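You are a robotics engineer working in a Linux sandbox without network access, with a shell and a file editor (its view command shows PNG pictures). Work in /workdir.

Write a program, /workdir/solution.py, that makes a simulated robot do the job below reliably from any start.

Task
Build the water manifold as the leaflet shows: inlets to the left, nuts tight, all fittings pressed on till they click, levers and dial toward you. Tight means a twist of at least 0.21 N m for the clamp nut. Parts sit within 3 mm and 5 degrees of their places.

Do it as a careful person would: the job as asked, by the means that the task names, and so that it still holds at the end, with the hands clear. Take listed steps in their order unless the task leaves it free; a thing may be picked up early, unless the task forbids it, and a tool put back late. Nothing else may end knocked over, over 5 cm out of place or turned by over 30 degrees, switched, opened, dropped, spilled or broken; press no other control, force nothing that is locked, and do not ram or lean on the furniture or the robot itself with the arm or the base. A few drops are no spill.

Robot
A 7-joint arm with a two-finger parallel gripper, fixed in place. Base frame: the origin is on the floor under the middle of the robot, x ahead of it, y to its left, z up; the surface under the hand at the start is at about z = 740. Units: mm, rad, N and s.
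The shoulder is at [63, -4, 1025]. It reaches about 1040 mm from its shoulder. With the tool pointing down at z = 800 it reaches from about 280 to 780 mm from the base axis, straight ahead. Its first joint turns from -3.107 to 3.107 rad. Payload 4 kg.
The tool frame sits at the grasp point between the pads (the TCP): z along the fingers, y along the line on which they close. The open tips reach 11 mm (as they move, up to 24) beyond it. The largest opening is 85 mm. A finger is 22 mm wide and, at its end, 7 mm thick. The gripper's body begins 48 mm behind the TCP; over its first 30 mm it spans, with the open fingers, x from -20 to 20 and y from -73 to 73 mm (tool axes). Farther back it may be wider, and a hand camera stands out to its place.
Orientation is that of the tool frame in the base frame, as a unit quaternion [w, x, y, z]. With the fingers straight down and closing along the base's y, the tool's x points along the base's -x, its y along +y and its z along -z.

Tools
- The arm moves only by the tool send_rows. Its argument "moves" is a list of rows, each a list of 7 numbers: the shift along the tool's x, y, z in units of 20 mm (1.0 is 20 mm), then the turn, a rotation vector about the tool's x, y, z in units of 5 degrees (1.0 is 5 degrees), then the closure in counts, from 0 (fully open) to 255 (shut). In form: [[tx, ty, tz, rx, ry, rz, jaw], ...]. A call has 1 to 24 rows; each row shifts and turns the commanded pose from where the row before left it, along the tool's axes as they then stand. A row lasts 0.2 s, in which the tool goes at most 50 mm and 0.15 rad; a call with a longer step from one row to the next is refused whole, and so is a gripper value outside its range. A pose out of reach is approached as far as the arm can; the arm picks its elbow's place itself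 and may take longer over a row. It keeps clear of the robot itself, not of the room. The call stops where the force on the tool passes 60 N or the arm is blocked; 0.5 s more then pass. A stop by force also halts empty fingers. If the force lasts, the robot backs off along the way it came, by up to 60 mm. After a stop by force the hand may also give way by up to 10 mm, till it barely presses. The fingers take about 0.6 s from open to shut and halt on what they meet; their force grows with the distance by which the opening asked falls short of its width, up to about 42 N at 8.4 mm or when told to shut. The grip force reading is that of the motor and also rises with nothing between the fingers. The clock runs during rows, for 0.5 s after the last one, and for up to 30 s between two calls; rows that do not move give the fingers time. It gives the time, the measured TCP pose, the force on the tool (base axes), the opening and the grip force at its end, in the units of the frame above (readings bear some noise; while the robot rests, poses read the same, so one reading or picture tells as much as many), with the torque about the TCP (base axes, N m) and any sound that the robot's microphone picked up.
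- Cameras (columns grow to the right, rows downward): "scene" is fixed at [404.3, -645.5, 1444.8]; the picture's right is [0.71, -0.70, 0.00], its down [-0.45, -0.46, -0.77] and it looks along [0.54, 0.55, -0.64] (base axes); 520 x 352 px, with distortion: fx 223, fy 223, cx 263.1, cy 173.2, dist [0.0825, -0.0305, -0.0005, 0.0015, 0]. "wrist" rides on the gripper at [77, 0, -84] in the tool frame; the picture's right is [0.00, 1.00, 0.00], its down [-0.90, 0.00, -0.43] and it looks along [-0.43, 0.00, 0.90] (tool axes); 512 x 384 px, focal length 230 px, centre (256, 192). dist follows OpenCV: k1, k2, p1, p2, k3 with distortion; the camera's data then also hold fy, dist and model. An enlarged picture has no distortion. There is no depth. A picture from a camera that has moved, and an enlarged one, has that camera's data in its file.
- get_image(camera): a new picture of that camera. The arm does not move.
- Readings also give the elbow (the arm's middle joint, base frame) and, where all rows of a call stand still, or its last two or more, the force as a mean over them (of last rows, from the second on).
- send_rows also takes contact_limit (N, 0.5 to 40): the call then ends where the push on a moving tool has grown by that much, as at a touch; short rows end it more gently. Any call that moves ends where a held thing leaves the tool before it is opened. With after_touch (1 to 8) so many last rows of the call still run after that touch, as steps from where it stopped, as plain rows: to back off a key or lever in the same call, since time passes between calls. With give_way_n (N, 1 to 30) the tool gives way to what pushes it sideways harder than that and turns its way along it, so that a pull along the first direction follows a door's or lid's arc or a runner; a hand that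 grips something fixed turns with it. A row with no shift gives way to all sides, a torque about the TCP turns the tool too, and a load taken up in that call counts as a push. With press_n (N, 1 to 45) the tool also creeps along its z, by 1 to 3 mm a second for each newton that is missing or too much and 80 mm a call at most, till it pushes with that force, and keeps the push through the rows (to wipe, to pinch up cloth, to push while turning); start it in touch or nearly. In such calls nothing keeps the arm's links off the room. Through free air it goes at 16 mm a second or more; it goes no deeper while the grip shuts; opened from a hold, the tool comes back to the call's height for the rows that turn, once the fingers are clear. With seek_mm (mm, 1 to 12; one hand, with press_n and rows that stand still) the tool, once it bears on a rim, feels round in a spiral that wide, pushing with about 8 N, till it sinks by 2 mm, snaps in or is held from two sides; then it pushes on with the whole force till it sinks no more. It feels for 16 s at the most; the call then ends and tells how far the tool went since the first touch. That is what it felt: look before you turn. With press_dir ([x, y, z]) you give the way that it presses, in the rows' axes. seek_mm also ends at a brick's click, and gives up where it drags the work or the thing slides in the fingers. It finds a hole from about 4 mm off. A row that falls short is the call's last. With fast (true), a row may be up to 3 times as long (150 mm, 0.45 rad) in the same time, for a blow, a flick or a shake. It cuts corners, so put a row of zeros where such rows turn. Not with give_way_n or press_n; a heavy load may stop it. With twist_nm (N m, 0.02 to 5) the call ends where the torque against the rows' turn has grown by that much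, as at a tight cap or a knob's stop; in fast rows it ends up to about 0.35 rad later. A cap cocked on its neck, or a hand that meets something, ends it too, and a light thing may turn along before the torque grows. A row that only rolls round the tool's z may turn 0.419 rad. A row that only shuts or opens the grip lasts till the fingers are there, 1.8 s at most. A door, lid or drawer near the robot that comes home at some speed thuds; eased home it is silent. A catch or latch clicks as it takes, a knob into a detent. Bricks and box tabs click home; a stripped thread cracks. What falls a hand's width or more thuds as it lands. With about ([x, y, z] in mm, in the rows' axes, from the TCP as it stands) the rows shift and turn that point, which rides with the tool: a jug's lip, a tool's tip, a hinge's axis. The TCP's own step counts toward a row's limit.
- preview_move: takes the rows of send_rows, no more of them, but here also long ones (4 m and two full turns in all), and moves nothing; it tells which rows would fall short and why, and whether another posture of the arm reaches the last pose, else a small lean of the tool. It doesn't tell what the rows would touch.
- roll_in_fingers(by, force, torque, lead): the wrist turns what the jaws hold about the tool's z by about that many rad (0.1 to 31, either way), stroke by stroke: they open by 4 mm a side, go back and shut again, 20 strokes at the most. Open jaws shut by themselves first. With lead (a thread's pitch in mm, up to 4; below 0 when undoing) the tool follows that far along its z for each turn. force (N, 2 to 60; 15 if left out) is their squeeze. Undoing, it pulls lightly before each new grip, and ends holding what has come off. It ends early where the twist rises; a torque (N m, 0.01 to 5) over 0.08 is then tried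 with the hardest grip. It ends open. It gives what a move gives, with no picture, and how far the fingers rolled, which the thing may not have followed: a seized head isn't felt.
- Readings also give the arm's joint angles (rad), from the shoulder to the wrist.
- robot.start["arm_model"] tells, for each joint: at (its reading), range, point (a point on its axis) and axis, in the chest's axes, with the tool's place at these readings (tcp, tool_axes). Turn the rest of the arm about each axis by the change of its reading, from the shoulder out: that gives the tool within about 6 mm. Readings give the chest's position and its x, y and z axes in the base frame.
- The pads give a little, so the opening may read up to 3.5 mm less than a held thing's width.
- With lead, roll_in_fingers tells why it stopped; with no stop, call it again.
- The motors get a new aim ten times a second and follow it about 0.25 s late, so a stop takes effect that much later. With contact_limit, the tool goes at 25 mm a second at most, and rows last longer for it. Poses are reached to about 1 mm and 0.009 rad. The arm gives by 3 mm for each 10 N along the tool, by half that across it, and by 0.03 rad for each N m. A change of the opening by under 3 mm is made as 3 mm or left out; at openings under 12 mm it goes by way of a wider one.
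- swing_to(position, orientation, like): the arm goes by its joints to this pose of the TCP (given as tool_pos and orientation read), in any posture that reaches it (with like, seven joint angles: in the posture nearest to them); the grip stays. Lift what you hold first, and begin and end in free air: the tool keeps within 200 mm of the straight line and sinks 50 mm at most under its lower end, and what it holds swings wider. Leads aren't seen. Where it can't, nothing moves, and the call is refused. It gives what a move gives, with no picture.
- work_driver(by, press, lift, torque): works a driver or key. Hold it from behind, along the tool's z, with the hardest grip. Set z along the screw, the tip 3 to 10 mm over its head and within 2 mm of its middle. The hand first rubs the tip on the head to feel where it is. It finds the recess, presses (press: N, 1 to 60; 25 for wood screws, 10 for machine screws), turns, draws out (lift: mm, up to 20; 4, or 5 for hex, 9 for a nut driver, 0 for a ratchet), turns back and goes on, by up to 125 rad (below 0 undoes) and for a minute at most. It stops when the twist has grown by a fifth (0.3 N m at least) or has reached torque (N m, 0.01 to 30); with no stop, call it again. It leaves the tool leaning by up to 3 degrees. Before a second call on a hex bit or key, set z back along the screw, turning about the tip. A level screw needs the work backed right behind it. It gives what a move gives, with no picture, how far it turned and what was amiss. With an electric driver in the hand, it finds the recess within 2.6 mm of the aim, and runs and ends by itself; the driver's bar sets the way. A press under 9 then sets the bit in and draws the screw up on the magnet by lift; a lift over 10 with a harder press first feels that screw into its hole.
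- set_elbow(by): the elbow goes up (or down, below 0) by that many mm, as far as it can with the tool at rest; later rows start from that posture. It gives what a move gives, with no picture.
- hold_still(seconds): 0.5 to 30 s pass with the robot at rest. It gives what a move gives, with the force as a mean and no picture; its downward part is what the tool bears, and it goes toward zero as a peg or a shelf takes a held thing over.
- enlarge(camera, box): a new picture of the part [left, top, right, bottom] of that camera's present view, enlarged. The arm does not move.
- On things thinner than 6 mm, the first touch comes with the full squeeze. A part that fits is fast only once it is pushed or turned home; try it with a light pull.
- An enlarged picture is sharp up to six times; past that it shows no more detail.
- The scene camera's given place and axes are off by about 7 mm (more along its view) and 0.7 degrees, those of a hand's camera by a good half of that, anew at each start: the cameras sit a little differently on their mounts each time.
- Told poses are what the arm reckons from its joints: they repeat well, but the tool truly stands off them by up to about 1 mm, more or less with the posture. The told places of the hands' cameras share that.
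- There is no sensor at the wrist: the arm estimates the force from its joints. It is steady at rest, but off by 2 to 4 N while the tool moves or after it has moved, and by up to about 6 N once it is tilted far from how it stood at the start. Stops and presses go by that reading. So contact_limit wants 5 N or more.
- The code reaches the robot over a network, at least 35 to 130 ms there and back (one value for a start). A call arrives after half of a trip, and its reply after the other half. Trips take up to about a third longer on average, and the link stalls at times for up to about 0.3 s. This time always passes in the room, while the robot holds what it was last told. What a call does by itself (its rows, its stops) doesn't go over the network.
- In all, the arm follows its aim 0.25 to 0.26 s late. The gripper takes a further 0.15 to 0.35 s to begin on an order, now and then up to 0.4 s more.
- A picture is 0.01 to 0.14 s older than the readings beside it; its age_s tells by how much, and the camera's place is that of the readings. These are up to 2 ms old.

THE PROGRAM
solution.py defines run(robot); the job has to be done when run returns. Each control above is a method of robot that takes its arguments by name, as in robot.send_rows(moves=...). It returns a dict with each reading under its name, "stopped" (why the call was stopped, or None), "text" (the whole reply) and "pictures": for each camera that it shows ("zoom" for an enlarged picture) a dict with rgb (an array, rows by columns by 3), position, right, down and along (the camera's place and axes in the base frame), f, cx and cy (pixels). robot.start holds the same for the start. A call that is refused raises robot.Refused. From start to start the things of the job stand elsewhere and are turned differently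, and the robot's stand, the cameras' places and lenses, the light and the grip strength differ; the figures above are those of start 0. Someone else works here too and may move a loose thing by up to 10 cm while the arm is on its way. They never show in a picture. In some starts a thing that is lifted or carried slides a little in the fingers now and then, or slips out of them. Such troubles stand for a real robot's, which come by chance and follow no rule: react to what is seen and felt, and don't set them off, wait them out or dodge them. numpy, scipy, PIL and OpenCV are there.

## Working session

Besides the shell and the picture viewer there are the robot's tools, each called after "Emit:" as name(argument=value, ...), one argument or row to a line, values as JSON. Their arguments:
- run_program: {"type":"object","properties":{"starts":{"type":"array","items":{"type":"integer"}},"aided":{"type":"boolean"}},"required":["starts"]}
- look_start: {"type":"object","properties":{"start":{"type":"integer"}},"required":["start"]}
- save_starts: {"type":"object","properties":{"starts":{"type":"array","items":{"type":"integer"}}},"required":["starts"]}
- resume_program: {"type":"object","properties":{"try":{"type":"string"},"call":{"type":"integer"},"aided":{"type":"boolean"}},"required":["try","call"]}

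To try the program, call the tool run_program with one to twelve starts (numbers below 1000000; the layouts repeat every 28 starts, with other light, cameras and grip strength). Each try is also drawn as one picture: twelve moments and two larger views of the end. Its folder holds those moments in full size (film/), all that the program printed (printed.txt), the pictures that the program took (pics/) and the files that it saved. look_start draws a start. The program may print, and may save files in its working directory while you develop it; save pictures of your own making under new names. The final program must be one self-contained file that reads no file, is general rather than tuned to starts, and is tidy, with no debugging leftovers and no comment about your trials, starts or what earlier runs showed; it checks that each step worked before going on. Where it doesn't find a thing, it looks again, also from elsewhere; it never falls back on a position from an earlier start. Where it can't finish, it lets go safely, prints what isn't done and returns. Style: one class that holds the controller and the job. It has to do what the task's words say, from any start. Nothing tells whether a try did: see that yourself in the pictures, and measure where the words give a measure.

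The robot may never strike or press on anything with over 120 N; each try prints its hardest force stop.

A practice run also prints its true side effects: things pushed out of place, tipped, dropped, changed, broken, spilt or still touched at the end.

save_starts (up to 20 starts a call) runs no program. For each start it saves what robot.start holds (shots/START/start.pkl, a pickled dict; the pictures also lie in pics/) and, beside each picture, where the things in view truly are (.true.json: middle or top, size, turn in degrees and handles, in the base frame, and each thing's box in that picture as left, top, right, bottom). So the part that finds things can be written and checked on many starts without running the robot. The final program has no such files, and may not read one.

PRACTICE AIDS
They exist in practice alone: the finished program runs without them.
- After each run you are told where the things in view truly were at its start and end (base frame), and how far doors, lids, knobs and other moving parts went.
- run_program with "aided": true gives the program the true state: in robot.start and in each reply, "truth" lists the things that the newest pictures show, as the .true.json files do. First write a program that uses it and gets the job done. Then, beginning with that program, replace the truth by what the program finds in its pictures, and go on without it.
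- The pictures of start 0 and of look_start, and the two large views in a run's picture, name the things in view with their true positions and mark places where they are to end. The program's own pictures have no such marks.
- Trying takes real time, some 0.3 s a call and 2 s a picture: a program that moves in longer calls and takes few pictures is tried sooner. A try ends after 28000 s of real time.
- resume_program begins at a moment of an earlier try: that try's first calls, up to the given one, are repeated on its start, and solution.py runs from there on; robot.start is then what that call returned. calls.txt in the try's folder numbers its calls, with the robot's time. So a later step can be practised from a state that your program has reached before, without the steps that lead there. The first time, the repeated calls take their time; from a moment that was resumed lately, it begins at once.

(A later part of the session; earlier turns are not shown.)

Emit:
run_program(
  starts=[48,52,54,55,60,62,64,67],
)

```text
start 48: the program crashed; ended at 8807 s after 5662 calls; force stops 0; side effects: none; picture: runs/033_start48/film.png
truly, at the start (base frame, mm): red manifold bar middle [417.0, 563.0, 762.0], turned -51.0 degrees; blue manifold bar middle [385.0, 496.0, 762.0], turned -46.0 degrees; clamp strap middle [190.0, 781.0, 745.0], turned -138.0 degrees; clamp strap middle [655.0, 393.0, 745.0], turned 178.0 degrees; red push-fit valve middle [132.0, 449.0, 751.0], turned -170.0 degrees; red push-fit valve middle [18.0, 724.0, 751.0], turned 39.0 degrees; white stop cap middle [-17.0, 651.0, 753.0], turned 22.0 degrees; red push-fit valve middle [23.0, 832.0, 751.0], turned 110.0 degrees; red push-fit valve middle [123.0, 581.0, 751.0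], turned -168.0 degrees; white stop cap middle [136.0, 664.0, 753.0], turned -90.0 degrees; blue push-fit valve middle [549.0, 207.0, 751.0], turned 138.0 degrees; blue push-fit valve middle [717.0, 150.0, 751.0], turned -133.0 degrees; blue push-fit valve middle [660.0, 208.0, 751.0], turned -107.0 degrees; pressure gauge middle [413.0, 172.0, 751.0], turned -49.0 degrees; blue push-fit valve middle [485.0, 276.0, 753.0], turned -59.0 degrees; blue push-fit valve middle [573.0, 128.0, 751.0], turned -131.0 degrees
truly, at the end (base frame, mm): red manifold bar middle [343.0, 434.0, 786.0], turned -45.0 degrees; blue manifold bar middle [256.0, 400.0, 781.0], turned 131.0 degrees; clamp strap middle [479.0, 488.0, 755.0], turned 153.0 degrees; clamp strap middle [480.0, 487.0, 745.0], turned 153.0 degrees; red push-fit valve middle [301.0, 467.0, 822.0], turned -44.0 degrees; red push-fit valve middle [270.0, 498.0, 822.0], turned -45.0 degrees; white stop cap middle [430.0, 347.0, 806.0], turned 128.0 degrees; red push-fit valve middle [395.0, 373.0, 822.0], turned -43.0 degrees; red push-fit valve middle [364.0, 405.0, 822.0], turned -43.0 degrees; white stop cap middle [337.0, 440.0, 806.0], turned -165.0 degrees; blue push-fit valve middle [201.0, 453.0, 821.0], turned -48.0 degrees; blue push-fit valve middle [717.0, 150.0, 751.0], turned -133.0 degrees; blue push-fit valve middle [258.0, 387.0, 816.0], turned -49.0 degrees; pressure gauge middle [122.0, 620.0, 773.0], turned -30.0 degrees; blue push-fit valve middle [582.0, 121.0, 769.0], turned -151.0 degrees; blue push-fit valve middle [316.0, 321.0, 811.0], turned -46.0 degrees
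Traceback (most recent call last):
  File "solution.py", line 1801, in run
    ManifoldBuilder(robot).build()
    ~~~~~~~~~~~~~~~~~~~~~~~~~~~~^^
  File "solution.py", line 1790, in build
    self.persist(self.review, 2)
    ~~~~~~~~~~~~^^^^^^^^^^^^^^^^
  File "solution.py", line 1755, in persist
    if action():
       ~~~~~~^^
  File "solution.py", line 1772, in review
    self.travel(hand_at(apply(valve.pose, (0, 0, 60 + HOVER)), heading(valve.pose[:3, 0]) - 90))
                              ^^^^^^^^^^
AttributeError: 'NoneType' object has no attribute 'pose'

start 52: the program ran to its end; ended at 2379 s after 1491 calls; force stops 0; side effects: none; picture: runs/033_start52/film.png
truly, at the start (base frame, mm): red manifold bar middle [583.0, 415.0, 762.0], turned -43.0 degrees; blue manifold bar middle [468.0, 411.0, 762.0], turned -46.0 degrees; clamp strap middle [297.0, 725.0, 745.0], turned 131.0 degrees; clamp strap middle [822.0, 195.0, 745.0], turned 84.0 degrees; red push-fit valve middle [375.0, 194.0, 751.0], turned 130.0 degrees; red push-fit valve middle [265.0, 272.0, 751.0], turned -63.0 degrees; white stop cap middle [109.0, 656.0, 753.0], turned -39.0 degrees; red push-fit valve middle [123.0, 728.0, 751.0], turned -47.0 degrees; red push-fit valve middle [196.0, 552.0, 751.0], turned -84.0 degrees; white stop cap middle [55.0, 477.0, 753.0], turned -173.0 degrees; blue push-fit valve middle [585.0, 157.0, 751.0], turned 74.0 degrees; blue push-fit valve middle [331.0, 237.0, 751.0], turned -171.0 degrees; blue push-fit valve middle [560.0, -8.0, 751.0], turned -62.0 degrees; pressure gauge middle [412.0, 144.0, 751.0], turned -161.0 degrees; blue push-fit valve middle [801.0, 46.0, 751.0], turned -33.0 degrees; blue push-fit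 valve middle [500.0, 91.0, 751.0], turned -106.0 degrees
truly, at the end (base frame, mm): red manifold bar middle [414.0, 363.0, 786.0], turned -45.0 degrees; blue manifold bar middle [358.0, 306.0, 786.0], turned -45.0 degrees; clamp strap middle [291.0, 431.0, 795.0], turned -135.0 degrees; clamp strap middle [503.0, 220.0, 795.0], turned 45.0 degrees; red push-fit valve middle [435.0, 334.0, 822.0], turned -44.0 degrees; red push-fit valve middle [372.0, 396.0, 822.0], turned -45.0 degrees; white stop cap middle [501.0, 276.0, 806.0], turned -55.0 degrees; red push-fit valve middle [466.0, 303.0, 822.0], turned -44.0 degrees; red push-fit valve middle [341.0, 428.0, 822.0], turned -45.0 degrees; white stop cap middle [408.0, 370.0, 806.0], turned -67.0 degrees; blue push-fit valve middle [285.0, 370.0, 822.0], turned -43.0 degrees; blue push-fit valve middle [347.0, 308.0, 822.0], turned -45.0 degrees; blue push-fit valve middle [316.0, 339.0, 822.0], turned -44.0 degrees; pressure gauge middle [382.0, 281.0, 827.0], turned -45.0 degrees; blue push-fit valve middle [440.0, 215.0, 822.0], turned -45.0 degrees; blue push-fit valve middle [409.0, 246.0, 823.0], turned -45.0 degrees
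troubles 7 calls 1491 t 2378 cpu 93 wall 2104

start 54: the program ran to its end; ended at 2035 s after 1194 calls; force stops 0; side effects: none; picture: runs/033_start54/film.png
truly, at the start (base frame, mm): red manifold bar middle [546.0, 409.0, 762.0], turned -45.0 degrees; blue manifold bar middle [506.0, 368.0, 762.0], turned -45.0 degrees; clamp strap middle [329.0, 528.0, 745.0], turned 39.0 degrees; clamp strap middle [614.0, 11.0, 745.0], turned -45.0 degrees; red push-fit valve middle [387.0, 189.0, 751.0], turned -161.0 degrees; red push-fit valve middle [146.0, 763.0, 751.0], turned -50.0 degrees; white stop cap middle [255.0, 669.0, 753.0], turned -5.0 degrees; red push-fit valve middle [51.0, 488.0, 751.0], turned -144.0 degrees; red push-fit valve middle [141.0, 425.0, 751.0], turned -27.0 degrees; white stop cap middle [47.0, 580.0, 753.0], turned -154.0 degrees; blue push-fit valve middle [662.0, 397.0, 751.0], turned 130.0 degrees; blue push-fit valve middle [632.0, 89.0, 751.0], turned -66.0 degrees; blue push-fit valve middle [679.0, 176.0, 751.0], turned 68.0 degrees; pressure gauge middle [816.0, 114.0, 751.0], turned 48.0 degrees; blue push-fit valve middle [746.0, 218.0, 751.0], turned -2.0 degrees; blue push-fit valve middle [769.0, -101.0, 751.0], turned -18.0 degrees
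truly, at the end (base frame, mm): red manifold bar middle [451.0, 327.0, 786.0], turned -45.0 degrees; blue manifold bar middle [394.0, 270.0, 786.0], turned -45.0 degrees; clamp strap middle [326.0, 396.0, 795.0], turned 45.0 degrees; clamp strap middle [538.0, 184.0, 795.0], turned 45.0 degrees; red push-fit valve middle [409.0, 360.0, 822.0], turned -43.0 degrees; red push-fit valve middle [378.0, 391.0, 822.0], turned -44.0 degrees; white stop cap middle [445.0, 333.0, 806.0], turned -19.0 degrees; red push-fit valve middle [502.0, 267.0, 822.0], turned -45.0 degrees; red push-fit valve middle [471.0, 298.0, 822.0], turned -45.0 degrees; white stop cap middle [538.0, 240.0, 806.0], turned -172.0 degrees; blue push-fit valve middle [383.0, 272.0, 822.0], turned -45.0 degrees; blue push-fit valve middle [321.0, 334.0, 822.0], turned -45.0 degrees; blue push-fit valve middle [445.0, 210.0, 822.0], turned -44.0 degrees; pressure gauge middle [418.0, 245.0, 827.0], turned -45.0 degrees; blue push-fit valve middle [352.0, 303.0, 822.0], turned -43.0 degrees; blue push-fit valve middle [476.0, 179.0, 822.0], turned -44.0 degrees
troubles 1 calls 1194 t 2034 cpu 70 wall 1806

start 55: the program crashed; ended at 2059 s after 1210 calls; force stops 0; side effects: none; picture: runs/033_start55/film.png
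truly, at the start (base frame, mm): red manifold bar middle [619.0, 22.0, 762.0], turned -89.0 degrees; blue manifold bar middle [568.0, 3.0, 762.0], turned -90.0 degrees; clamp strap middle [667.0, 316.0, 745.0], turned -88.0 degrees; clamp strap middle [590.0, -282.0, 745.0], turned 97.0 degrees; red push-fit valve middle [400.0, 523.0, 751.0], turned 105.0 degrees; red push-fit valve middle [515.0, 312.0, 751.0], turned 4.0 degrees; white stop cap middle [709.0, 408.0, 753.0], turned 1.0 degrees; red push-fit valve middle [591.0, 259.0, 751.0], turned -119.0 degrees; red push-fit valve middle [506.0, 401.0, 751.0], turned -47.0 degrees; white stop cap middle [370.0, 262.0, 753.0], turned -80.0 degrees; blue push-fit valve middle [363.0, 89.0, 751.0], turned 16.0 degrees; blue push-fit valve middle [384.0, -417.0, 751.0], turned 135.0 degrees; blue push-fit valve middle [608.0, -446.0, 751.0], turned -66.0 degrees; pressure gauge middle [576.0, -537.0, 751.0], turned -15.0 degrees; blue push-fit valve middle [361.0, -232.0, 751.0], turned -1.0 degrees; blue push-fit valve middle [484.0, -498.0, 751.0], turned 34.0 degrees
truly, at the end (base frame, mm): red manifold bar middle [500.0, 13.0, 786.0], turned -90.0 degrees; blue manifold bar middle [419.0, 14.0, 786.0], turned -90.0 degrees; clamp strap middle [461.0, -150.0, 795.0], turned 180.0 degrees; clamp strap middle [461.0, 150.0, 795.0], turned -180.0 degrees; red push-fit valve middle [494.0, -66.0, 822.0], turned -90.0 degrees; red push-fit valve middle [494.0, 110.0, 822.0], turned -90.0 degrees; white stop cap middle [500.0, -110.0, 806.0], turned -61.0 degrees; red push-fit valve middle [494.0, 66.0, 822.0], turned -90.0 degrees; red push-fit valve middle [494.0, -22.0, 822.0], turned -90.0 degrees; white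 stop cap middle [500.0, 22.0, 806.0], turned -137.0 degrees; blue push-fit valve middle [363.0, 89.0, 751.0], turned 16.0 degrees; blue push-fit valve middle [413.0, 67.0, 823.0], turned -90.0 degrees; blue push-fit valve middle [413.0, 23.0, 822.0], turned -89.0 degrees; pressure gauge middle [419.0, -21.0, 827.0], turned -90.0 degrees; blue push-fit valve middle [413.0, 111.0, 822.0], turned -89.0 degrees; blue push-fit valve middle [413.0, -65.0, 822.0], turned -89.0 degrees
Traceback (most recent call last):
  File "solution.py", line 1801, in run
    ManifoldBuilder(robot).build()
    ~~~~~~~~~~~~~~~~~~~~~~~~~~~~^^
  File "solution.py", line 1790, in build
    self.persist(self.review, 2)
    ~~~~~~~~~~~~^^^^^^^^^^^^^^^^
  File "solution.py", line 1755, in persist
    if action():
       ~~~~~~^^
  File "solution.py", line 1772, in review
    self.travel(hand_at(apply(valve.pose, (0, 0, 60 + HOVER)), heading(valve.pose[:3, 0]) - 90))
                              ^^^^^^^^^^
AttributeError: 'NoneType' object has no attribute 'pose'

start 60: the program ran to its end; ended at 236 s after 150 calls; force stops 0; side effects: none; picture: runs/033_start60/film.png
truly, at the start (base frame, mm): red manifold bar middle [487.0, 466.0, 762.0], turned -46.0 degrees; blue manifold bar middle [464.0, 413.0, 762.0], turned -46.0 degrees; clamp strap middle [275.0, 672.0, 745.0], turned -173.0 degrees; clamp strap middle [779.0, 306.0, 745.0], turned -76.0 degrees; red push-fit valve middle [218.0, 318.0, 751.0], turned -6.0 degrees; red push-fit valve middle [125.0, 484.0, 751.0], turned 85.0 degrees; white stop cap middle [199.0, 747.0, 753.0], turned -20.0 degrees; red push-fit valve middle [8.0, 535.0, 751.0], turned 3.0 degrees; red push-fit valve middle [105.0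, 594.0, 751.0], turned 42.0 degrees; blue push-fit valve middle [629.0, 250.0, 751.0], turned -62.0 degrees; blue push-fit valve middle [582.0, 177.0, 751.0], turned -43.0 degrees; blue push-fit valve middle [511.0, 135.0, 751.0], turned -49.0 degrees; pressure gauge middle [608.0, 410.0, 751.0], turned -64.0 degrees; blue push-fit valve middle [719.0, 164.0, 751.0], turned 131.0 degrees; blue push-fit valve middle [426.0, 168.0, 751.0], turned 139.0 degrees; clamp nut middle [158.0, 402.0, 749.0], turned 52.0 degrees
truly, at the end (base frame, mm): red manifold bar middle [380.0, 399.0, 786.0], turned -45.0 degrees; blue manifold bar middle [373.0, 360.0, 804.0], turned -44.0 degrees; clamp strap middle [275.0, 672.0, 745.0], turned -173.0 degrees; clamp strap middle [779.0, 306.0, 745.0], turned -76.0 degrees; red push-fit valve middle [218.0, 318.0, 751.0], turned -6.0 degrees; red push-fit valve middle [125.0, 484.0, 751.0], turned 85.0 degrees; red push-fit valve middle [8.0, 535.0, 751.0], turned 3.0 degrees; red push-fit valve middle [105.0, 594.0, 751.0], turned 42.0 degrees; blue push-fit valve middle [629.0, 250.0, 751.0], turned -62.0 degrees; blue push-fit valve middle [582.0, 177.0, 751.0], turned -43.0 degrees; blue push-fit valve middle [511.0, 135.0, 751.0], turned -49.0 degrees; pressure gauge middle [608.0, 410.0, 751.0], turned -64.0 degrees; blue push-fit valve middle [719.0, 164.0, 751.0], turned 131.0 degrees; blue push-fit valve middle [426.0, 168.0, 751.0], turned 139.0 degrees; clamp nut middle [158.0, 402.0, 749.0], turned 52.0 degrees; clamp nut middle [729.0, 61.0, 749.0], turned 111.0 degrees
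Not finished: no blue bar is to be found. Still to be put in: red bar, blue bar, strap, strap, nut, nut, red valve, red valve, red valve, red valve, cap, cap, blue valve, blue valve, blue valve, blue valve, blue valve, gauge
troubles 3 calls 150 t 236 cpu 48 wall 234

start 62: the program ran to its end; ended at 251 s after 156 calls; force stops 0; side effects: none; picture: runs/033_start62/film.png
truly, at the start (base frame, mm): red manifold bar middle [475.0, 550.0, 762.0], turned -45.0 degrees; blue manifold bar middle [435.0, 510.0, 762.0], turned -45.0 degrees; clamp strap middle [126.0, 809.0, 745.0], turned 156.0 degrees; clamp strap middle [746.0, 198.0, 745.0], turned -61.0 degrees; red push-fit valve middle [178.0, 602.0, 751.0], turned 93.0 degrees; red push-fit valve middle [221.0, 849.0, 751.0], turned -132.0 degrees; white stop cap middle [428.0, 694.0, 753.0], turned -75.0 degrees; red push-fit valve middle [127.0, 647.0, 751.0], turned -61.0 degrees; red push-fit valve middle [241.0, 409.0, 751.0], turned -5.0 degrees; white stop cap middle [45.0, 656.0, 753.0], turned -10.0 degrees; blue push-fit valve middle [567.0, 110.0, 751.0], turned 91.0 degrees; blue push-fit valve middle [729.0, 367.0, 751.0], turned 131.0 degrees; blue push-fit valve middle [574.0, 254.0, 751.0], turned 112.0 degrees; pressure gauge middle [401.0, 200.0, 751.0], turned -155.0 degrees; blue push-fit valve middle [476.0, 128.0, 751.0], turned -96.0 degrees; blue push-fit valve middle [496.0, 646.0, 751.0], turned 65.0 degrees
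truly, at the end (base frame, mm): red manifold bar middle [381.0, 468.0, 786.0], turned -45.0 degrees; blue manifold bar middle [317.0, 406.0, 777.0], turned -45.0 degrees; clamp strap middle [126.0, 809.0, 745.0], turned 156.0 degrees; clamp strap middle [746.0, 198.0, 745.0], turned -61.0 degrees; red push-fit valve middle [178.0, 602.0, 751.0], turned 93.0 degrees; red push-fit valve middle [221.0, 849.0, 751.0], turned -132.0 degrees; white stop cap middle [428.0, 694.0, 753.0], turned -75.0 degrees; red push-fit valve middle [127.0, 647.0, 751.0], turned -61.0 degrees; red push-fit valve middle [241.0, 409.0, 751.0], turned -5.0 degrees; white stop cap middle [45.0, 656.0, 753.0], turned -10.0 degrees; blue push-fit valve middle [567.0, 110.0, 751.0], turned 91.0 degrees; blue push-fit valve middle [729.0, 367.0, 751.0], turned 131.0 degrees; blue push-fit valve middle [574.0, 254.0, 751.0], turned 112.0 degrees; pressure gauge middle [401.0, 200.0, 751.0], turned -155.0 degrees; blue push-fit valve middle [476.0, 128.0, 751.0], turned -96.0 degrees; blue push-fit valve middle [496.0, 646.0, 751.0], turned 65.0 degrees
Not finished: no blue bar is to be found. Still to be put in: red bar, blue bar, strap, strap, nut, nut, red valve, red valve, red valve, red valve, cap, cap, blue valve, blue valve, blue valve, blue valve, blue valve, gauge
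troubles 3 calls 156 t 250 cpu 50 wall 245

start 64: the program ran to its end; ended at 231 s after 158 calls; force stops 0; side effects: none; picture: runs/033_start64/film.png
truly, at the start (base frame, mm): red manifold bar middle [644.0, -46.0, 762.0], turned -99.0 degrees; blue manifold bar middle [568.0, -47.0, 762.0], turned -90.0 degrees; clamp strap middle [676.0, 232.0, 745.0], turned 34.0 degrees; clamp strap middle [591.0, -322.0, 745.0], turned -95.0 degrees; red push-fit valve middle [552.0, 230.0, 751.0], turned 142.0 degrees; red push-fit valve middle [601.0, 359.0, 751.0], turned 98.0 degrees; white stop cap middle [435.0, 285.0, 753.0], turned 10.0 degrees; red push-fit valve middle [331.0, 241.0, 751.0], turned -59.0 degrees; red push-fit valve middle [332.0, -33.0, 751.0], turned 80.0 degrees; white stop cap middle [431.0, 173.0, 753.0], turned 90.0 degrees; blue push-fit valve middle [524.0, -264.0, 751.0], turned -10.0 degrees; blue push-fit valve middle [470.0, -442.0, 751.0], turned -12.0 degrees; blue push-fit valve middle [391.0, -374.0, 751.0], turned 65.0 degrees; pressure gauge middle [491.0, -612.0, 751.0], turned 103.0 degrees; blue push-fit valve middle [423.0, -293.0, 751.0], turned -167.0 degrees; blue push-fit valve middle [632.0, -559.0, 751.0], turned -43.0 degrees
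truly, at the end (base frame, mm): red manifold bar middle [501.0, -38.0, 786.0], turned -90.0 degrees; blue manifold bar middle [469.0, -46.0, 803.0], turned -90.0 degrees; clamp strap middle [676.0, 232.0, 745.0], turned 34.0 degrees; clamp strap middle [591.0, -322.0, 745.0], turned -95.0 degrees; red push-fit valve middle [552.0, 230.0, 751.0], turned 142.0 degrees; red push-fit valve middle [601.0, 359.0, 751.0], turned 98.0 degrees; white stop cap middle [435.0, 285.0, 753.0], turned 10.0 degrees; red push-fit valve middle [331.0, 241.0, 751.0], turned -59.0 degrees; red push-fit valve middle [332.0, -33.0, 751.0], turned 80.0 degrees; white stop cap middle [431.0, 173.0, 753.0], turned 90.0 degrees; blue push-fit valve middle [524.0, -264.0, 751.0], turned -10.0 degrees; blue push-fit valve middle [470.0, -442.0, 751.0], turned -12.0 degrees; blue push-fit valve middle [391.0, -374.0, 751.0], turned 65.0 degrees; pressure gauge middle [491.0, -612.0, 751.0], turned 103.0 degrees; blue push-fit valve middle [423.0, -293.0, 751.0], turned -167.0 degrees; blue push-fit valve middle [632.0, -559.0, 751.0], turned -43.0 degrees
Not finished: no blue bar is to be found. Still to be put in: red bar, blue bar, strap, strap, nut, nut, red valve, red valve, red valve, red valve, cap, cap, blue valve, blue valve, blue valve, blue valve, blue valve, gauge
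troubles 3 calls 158 t 231 cpu 45 wall 227

start 67: the program ran to its end; ended at 2123 s after 1235 calls; force stops 0; side effects: none; picture: runs/033_start67/film.png
truly, at the start (base frame, mm): red manifold bar middle [767.0, 78.0, 762.0], turned -104.0 degrees; blue manifold bar middle [673.0, 55.0, 762.0], turned 91.0 degrees; clamp strap middle [640.0, 417.0, 745.0], turned 69.0 degrees; clamp strap middle [693.0, -307.0, 745.0], turned 90.0 degrees; red push-fit valve middle [451.0, 394.0, 751.0], turned 114.0 degrees; red push-fit valve middle [550.0, 354.0, 751.0], turned 23.0 degrees; white stop cap middle [573.0, 480.0, 753.0], turned -83.0 degrees; red push-fit valve middle [747.0, 552.0, 751.0], turned -171.0 degrees; red push-fit valve middle [817.0, 391.0, 751.0], turned -76.0 degrees; white stop cap middle [671.0, 525.0, 753.0], turned 125.0 degrees; blue push-fit valve middle [464.0, -469.0, 751.0], turned -65.0 degrees; blue push-fit valve middle [545.0, -336.0, 751.0], turned 95.0 degrees; blue push-fit valve middle [458.0, -125.0, 751.0], turned 164.0 degrees; pressure gauge middle [572.0, -221.0, 751.0], turned 127.0 degrees; blue push-fit valve middle [608.0, -487.0, 751.0], turned 120.0 degrees; blue push-fit valve middle [804.0, -170.0, 751.0], turned 96.0 degrees
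truly, at the end (base frame, mm): red manifold bar middle [601.0, 63.0, 786.0], turned -90.0 degrees; blue manifold bar middle [520.0, 63.0, 786.0], turned -90.0 degrees; clamp strap middle [561.0, 200.0, 795.0], turned 0.0 degrees; clamp strap middle [561.0, -101.0, 795.0], turned 180.0 degrees; red push-fit valve middle [594.0, 116.0, 822.0], turned -91.0 degrees; red push-fit valve middle [594.0, 160.0, 822.0], turned -89.0 degrees; white stop cap middle [601.0, 72.0, 806.0], turned -21.0 degrees; red push-fit valve middle [594.0, -16.0, 822.0], turned -90.0 degrees; red push-fit valve middle [594.0, 28.0, 822.0], turned -92.0 degrees; white stop cap middle [601.0, -60.0, 806.0], turned 180.0 degrees; blue push-fit valve middle [514.0, -16.0, 822.0], turned -90.0 degrees; blue push-fit valve middle [513.0, 72.0, 822.0], turned -89.0 degrees; blue push-fit valve middle [513.0, 160.0, 822.0], turned -90.0 degrees; pressure gauge middle [520.0, 28.0, 827.0], turned -90.0 degrees; blue push-fit valve middle [514.0, -60.0, 822.0], turned -90.0 degrees; blue push-fit valve middle [513.0, 116.0, 822.0], turned -91.0 degrees
troubles 1 calls 1235 t 2122 cpu 73 wall 1959
```

```bash
cd /workdir; for s in 48 52 54 55 60 62 64 67; do echo "== $s"; awk '/FORCED/{f=1} f{print} /== step .* |RuntimeError/{if(f&&++n>=1)exit}' runs/033_start$s/log.txt | grep -v "wiggle\|  >" | sed -E 's/ [0-9]+s p[0-9]+//; s/ yaw.*//; s/TROUBLE InterruptedError\(\) .*\((\w+ [0-9]+)\)\)/T \1/' | cut -c1-110 | head -14; done
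```

```text
== 48
#83 FORCED blue bar 95.77 [20.4 19.2 132.7]
#83 T drop 1853
#90 find blue bar ((1.39 89) (1.05 89) (1.03 90))
#90 plan blue bar [406.2 518.5 755.8] rake
#92 plan blue bar [406.7 518.6 755.9] rake
#107 plan blue bar [381.7 490.3 762.4] mount
#111 LOST blue bar [381.7 490.3 762.4] 0.16 True
#111 find blue bar ((1.08 0) (1.08 0) (1.03 0))
#111 plan blue bar [371.9 508.6 762.5] mount
#114 plan blue bar [372.0 508.4 762.5] mount
#118 pick blue bar 26.00 [0.1 0.2 -0.5 -0.3 0.2 -0.1]
#125 grasp blue bar [-1.4 0.5 0.3 0.0 0.7 -0.1] 0.89
#125 aim blue bar [295.5 367.8 763.8] [-0.3 -0.1 0.0] 0.98
#132 enter blue bar (0 0) 23.25 21.70 [-0.8 0.9] [0.5 0.4 -1.1]
== 52
#116 FORCED blue bar 82.91 [8.2 11.0 131.1]
#116 T drop 1853
#123 find blue bar ((1.19 89) (1.15 86) (0.89 90))
#123 plan blue bar [510.6 485.2 756.4] rake
#127 plan blue bar [510.3 487.1 756.2] rake
#144 plan blue bar [491.5 453.4 762.3] mount
#148 plan blue bar [493.9 461.1 762.3] mount
#155 pick blue bar 25.90 [-0.0 0.3 -0.2 -0.0 0.4 -0.0]
#160 grasp blue bar [0.0 -1.3 0.2 -0.0 -0.0 0.0] 0.86
#160 aim blue bar [366.9 298.8 763.7] [-0.2 -0.1 0.0] 0.92
#166 enter blue bar (0 0) 21.89 21.70 [0.6 -0.1] [-0.6 -1.1 3.5]
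#171 inspect blue bar [0.2 -0.2 0.1 -0.2 0.0 0.3] 0.59
#171 == step 0 red bar cpu 27.71
== 54
#98 FORCED blue bar 96.18 [20.8 9.7 131.7]
#98 T drop 1853
#105 find blue bar ((1.06 89) (0.84 90) (0.80 0))
#105 plan blue bar [522.4 390.4 755.0] rake
#107 plan blue bar [523.0 390.9 755.2] rake
#124 plan blue bar [503.4 372.9 761.9] mount
#128 LOST blue bar [503.4 372.9 761.9] 0.10 True
#128 find blue bar ((1.11 0) (0.96 0) (0.95 0))
#128 plan blue bar [507.0 379.0 761.9] mount
#135 pick blue bar 25.90 [-0.1 -0.1 -0.5 0.2 -0.1 0.3]
#139 grasp blue bar [-0.0 -1.5 -0.1 -0.0 -0.6 -0.1] 0.80
#139 aim blue bar [403.6 262.1 763.2] [-0.2 -0.1 0.0] 0.81
#145 enter blue bar (0 0) 21.50 21.70 [-0.2 -0.0] [-0.2 0.2 4.4]
#150 inspect blue bar [0.0 0.3 -0.1 -0.2 0.0 0.2] 0.54
== 55
#112 FORCED blue bar 84.64 [9.4 9.7 132.1]
#112 T drop 1853
#119 find blue bar ((1.21 90) (1.14 92) (0.95 89))
#119 plan blue bar [621.4 9.9 755.5] rake
#121 LOST blue bar [621.4 9.9 755.5] 0.40 True
#121 find blue bar ((0.96 89) (0.79 89) (0.79 89))
#125 find blue bar ((1.14 83) (1.08 90) (0.87 90))
#125 plan blue bar [622.1 10.0 755.9] rake
#127 plan blue bar [619.8 8.8 755.7] rake
#144 plan blue bar [624.9 10.3 761.9] mount
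#148 LOST blue bar [624.9 10.3 761.9] 0.16 True
#148 find blue bar ((0.97 89) (0.95 89) (0.82 89))
#154 find blue bar ((1.24 89) (0.99 90) (0.91 89))
#154 plan blue bar [606.6 10.9 755.7] rake
== 60
#79 FORCED blue bar 50.36 [-24.3 8.7 130.8]
#79 T drop 1853
#86 find blue bar ((0.93 90) (0.78 91) (0.78 89))
#90 find blue bar ((0.68 89) (0.62 89) (0.60 90))
#94 find blue bar ((0.68 90) (0.64 89) (0.62 90))
#120 find blue bar ((0.80 90) (0.74 90) (0.71 89))
#148 find blue bar ((0.82 90) (0.80 89) (0.72 90))
#148 TROUBLE RuntimeError('no blue bar is to be found') ((do_step 1764) (persist 1755) (advance 1719) (seek 11
== 62
#83 FORCED blue bar 25.31 [-49.1 14.1 130.9]
#83 T drop 1853
#90 find blue bar ((1.02 90) (0.94 89) (0.94 85))
#94 find blue bar ((0.86 89) (0.84 92) (0.81 89))
#98 find blue bar ((0.92 87) (0.88 90) (0.84 89))
#126 find blue bar ((0.75 89) (0.75 89) (0.73 81))
#154 find blue bar ((0.90 90) (0.84 90) (0.83 83))
#154 TROUBLE RuntimeError('no blue bar is to be found') ((do_step 1764) (persist 1755) (advance 1719) (seek 11
== 64
#85 FORCED blue bar 59.66 [-14.6 11.0 130.5]
#85 T drop 1853
#92 find blue bar ((0.85 89) (0.81 98) (0.76 89))
#96 find blue bar ((0.81 90) (0.75 89) (0.66 89))
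#102 find blue bar ((0.68 90) (0.68 90) (0.63 90))
#128 find blue bar ((0.97 89) (0.96 101) (0.68 91))
#156 find blue bar ((0.70 89) (0.65 90) (0.60 89))
#156 TROUBLE RuntimeError('no blue bar is to be found') ((do_step 1764) (persist 1755) (advance 1719) (seek 11
== 67
#87 FORCED blue bar 74.42 [-2.1 17.0 131.7]
#87 T drop 1853
#94 find blue bar ((1.17 90) (0.95 99) (0.84 90))
#94 plan blue bar [676.1 70.8 756.0] rake
#98 plan blue bar [675.5 71.3 755.8] rake
#114 plan blue bar [672.5 70.9 762.6] mount
#118 LOST blue bar [672.5 70.9 762.6] 0.11 True
#118 find blue bar ((1.23 0) (1.12 0) (1.11 0))
#118 plan blue bar [680.1 70.1 762.6] mount
#125 pick blue bar 25.90 [0.2 -0.1 -0.1 -0.3 0.2 -0.4]
#129 grasp blue bar [-0.0 0.8 -0.1 0.0 0.0 0.3] 0.84
#129 aim blue bar [521.1 49.5 763.9] [-0.0 0.0 -0.0] 0.93
#135 enter blue bar (0 0) 21.53 21.70 [-0.1 0.3] [0.1 -0.5 5.1]
#141 inspect blue bar [-0.1 -0.2 0.5 0.1 -0.0 0.2] 0.73
```

```bash
cd /workdir; grep -n "RuntimeError" runs/033_start55/log.txt | cut -c1-140; n=$(grep -n "RuntimeError" runs/033_start55/log.txt | head -1 | cut -d: -f1); sed -n "$((n-12)),$((n))p" runs/033_start55/log.txt | cut -c1-170; grep "find blue valve" runs/033_start55/log.txt | cut -c1-150 | head
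```

```text
283:#1106 1923s p223 TROUBLE RuntimeError('no blue valve can be taken from where it lies') ((do_step 1764) (persist 1755) (advance 1720) (pl
#1070 1856s p211 enter blue valve (0 0) 10.45 16.00 [0.1 -0.5] [-0.6 0.3 1.2]
#1076 1861s p211 press 26 3 3.35 [-3.1 -1.6 26.6] False
#1077 1864s p211   > send_rows None (heard: snap) [-0.4 -0.1 18.7]
#1077 1864s p211 press 26 4 -1.15 [-0.7 -1.8 17.8] True
#1084 1870s p213 inspect blue valve [-0.2 0.2 0.3 0.1 -0.1 -0.3] 0.89
#1084 1870s p213 == step 0 red bar cpu 94.36
#1084 1870s p213 TROUBLE InterruptedError() ((persist 1755) (advance 1720) (plan 1458))
#1089 1884s p216 find blue valve ((1.18 89) (1.06 93) (0.98 93) (0.64 90) (0.55 0) (0.55 0))
#1089 1884s p216 plan blue valve [361.0 89.2 750.3] (to [479.5 297.8 752.3] lying) yaw -70 lean 45 w 32 q [-0.0 0.0 1.0 -0.1]
#1094 1894s p218 TROUBLE InterruptedError() ((persist 1755) (advance 1720) (plan 1458))
#1101 1912s p221 find blue valve ((1.20 89) (1.08 90) (1.00 90) (0.64 90) (0.52 0) (0.48 0))
#1101 1912s p221 plan blue valve [360.8 89.1 750.2] (to [479.5 297.8 752.3] lying) yaw -70 lean 45 w 32 q [-0.0 0.0 1.0 -0.0]
#1106 1923s p223 TROUBLE RuntimeError('no blue valve can be taken from where it lies') ((do_step 1764) (persist 1755) (advance 1720) (plan 1455))
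#44 67s p20 find blue valve ((1.41 89) (1.39 89) (1.31 89) (1.16 89) (1.12 90) (0.75 90) (0.70 90))
#1089 1884s p216 find blue valve ((1.18 89) (1.06 93) (0.98 93) (0.64 90) (0.55 0) (0.55 0))
#1101 1912s p221 find blue valve ((1.20 89) (1.08 90) (1.00 90) (0.64 90) (0.52 0) (0.48 0))
```

```bash
cd /workdir; ls dev; wc -l dev/*.py; cat dev/build.sh; ls runs | tail -15
```

```text
acc.py
arm.py
base.py
build.sh
d1.py
d2.py
d3.py
devlog.py
dims.py
e1.py
e2.py
e3.py
e4.py
e5.py
ed.py
exp.py
find.py
find_old.py
geo.py
lay.py
main.py
mont.py
parts.py
replay.py
rp2.py
rp3.py
sum.sh
t1.py
t2.py
t3.py
tri.py
why.py
    11 dev/acc.py
    67 dev/arm.py
    78 dev/base.py
    25 dev/d1.py
    63 dev/d2.py
    15 dev/d3.py
    66 dev/devlog.py
    42 dev/dims.py
    15 dev/e1.py
    33 dev/e2.py
     9 dev/e3.py
    20 dev/e4.py
    25 dev/e5.py
     8 dev/ed.py
    43 dev/exp.py
   171 dev/find.py
   117 dev/find_old.py
   257 dev/geo.py
    30 dev/lay.py
  1090 dev/main.py
    13 dev/mont.py
   216 dev/parts.py
    27 dev/replay.py
    21 dev/rp2.py
    29 dev/rp3.py
    35 dev/t1.py
     9 dev/t2.py
    35 dev/t3.py
    32 dev/tri.py
    38 dev/why.py
  2640 total
#!/bin/bash
# build.sh [final | "python lines for the dev build"]
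cd /workdir/dev
if [ "$1" = final ]; then cat head.py geo.py arm.py parts.py find.py main.py | grep -v '  #D$' > ../solution.py
else { echo "import os;os.environ['OPENBLAS_NUM_THREADS']='1'"; cat geo.py arm.py parts.py find.py main.py devlog.py; echo "$1"; } > ../solution.py; fi
python3 -m py_compile ../solution.py
032_start65
032_start66
032_start67
032_start68
032_start69
032_start70
032_start71
033_start48
033_start52
033_start54
033_start55
033_start60
033_start62
033_start64
033_start67
```

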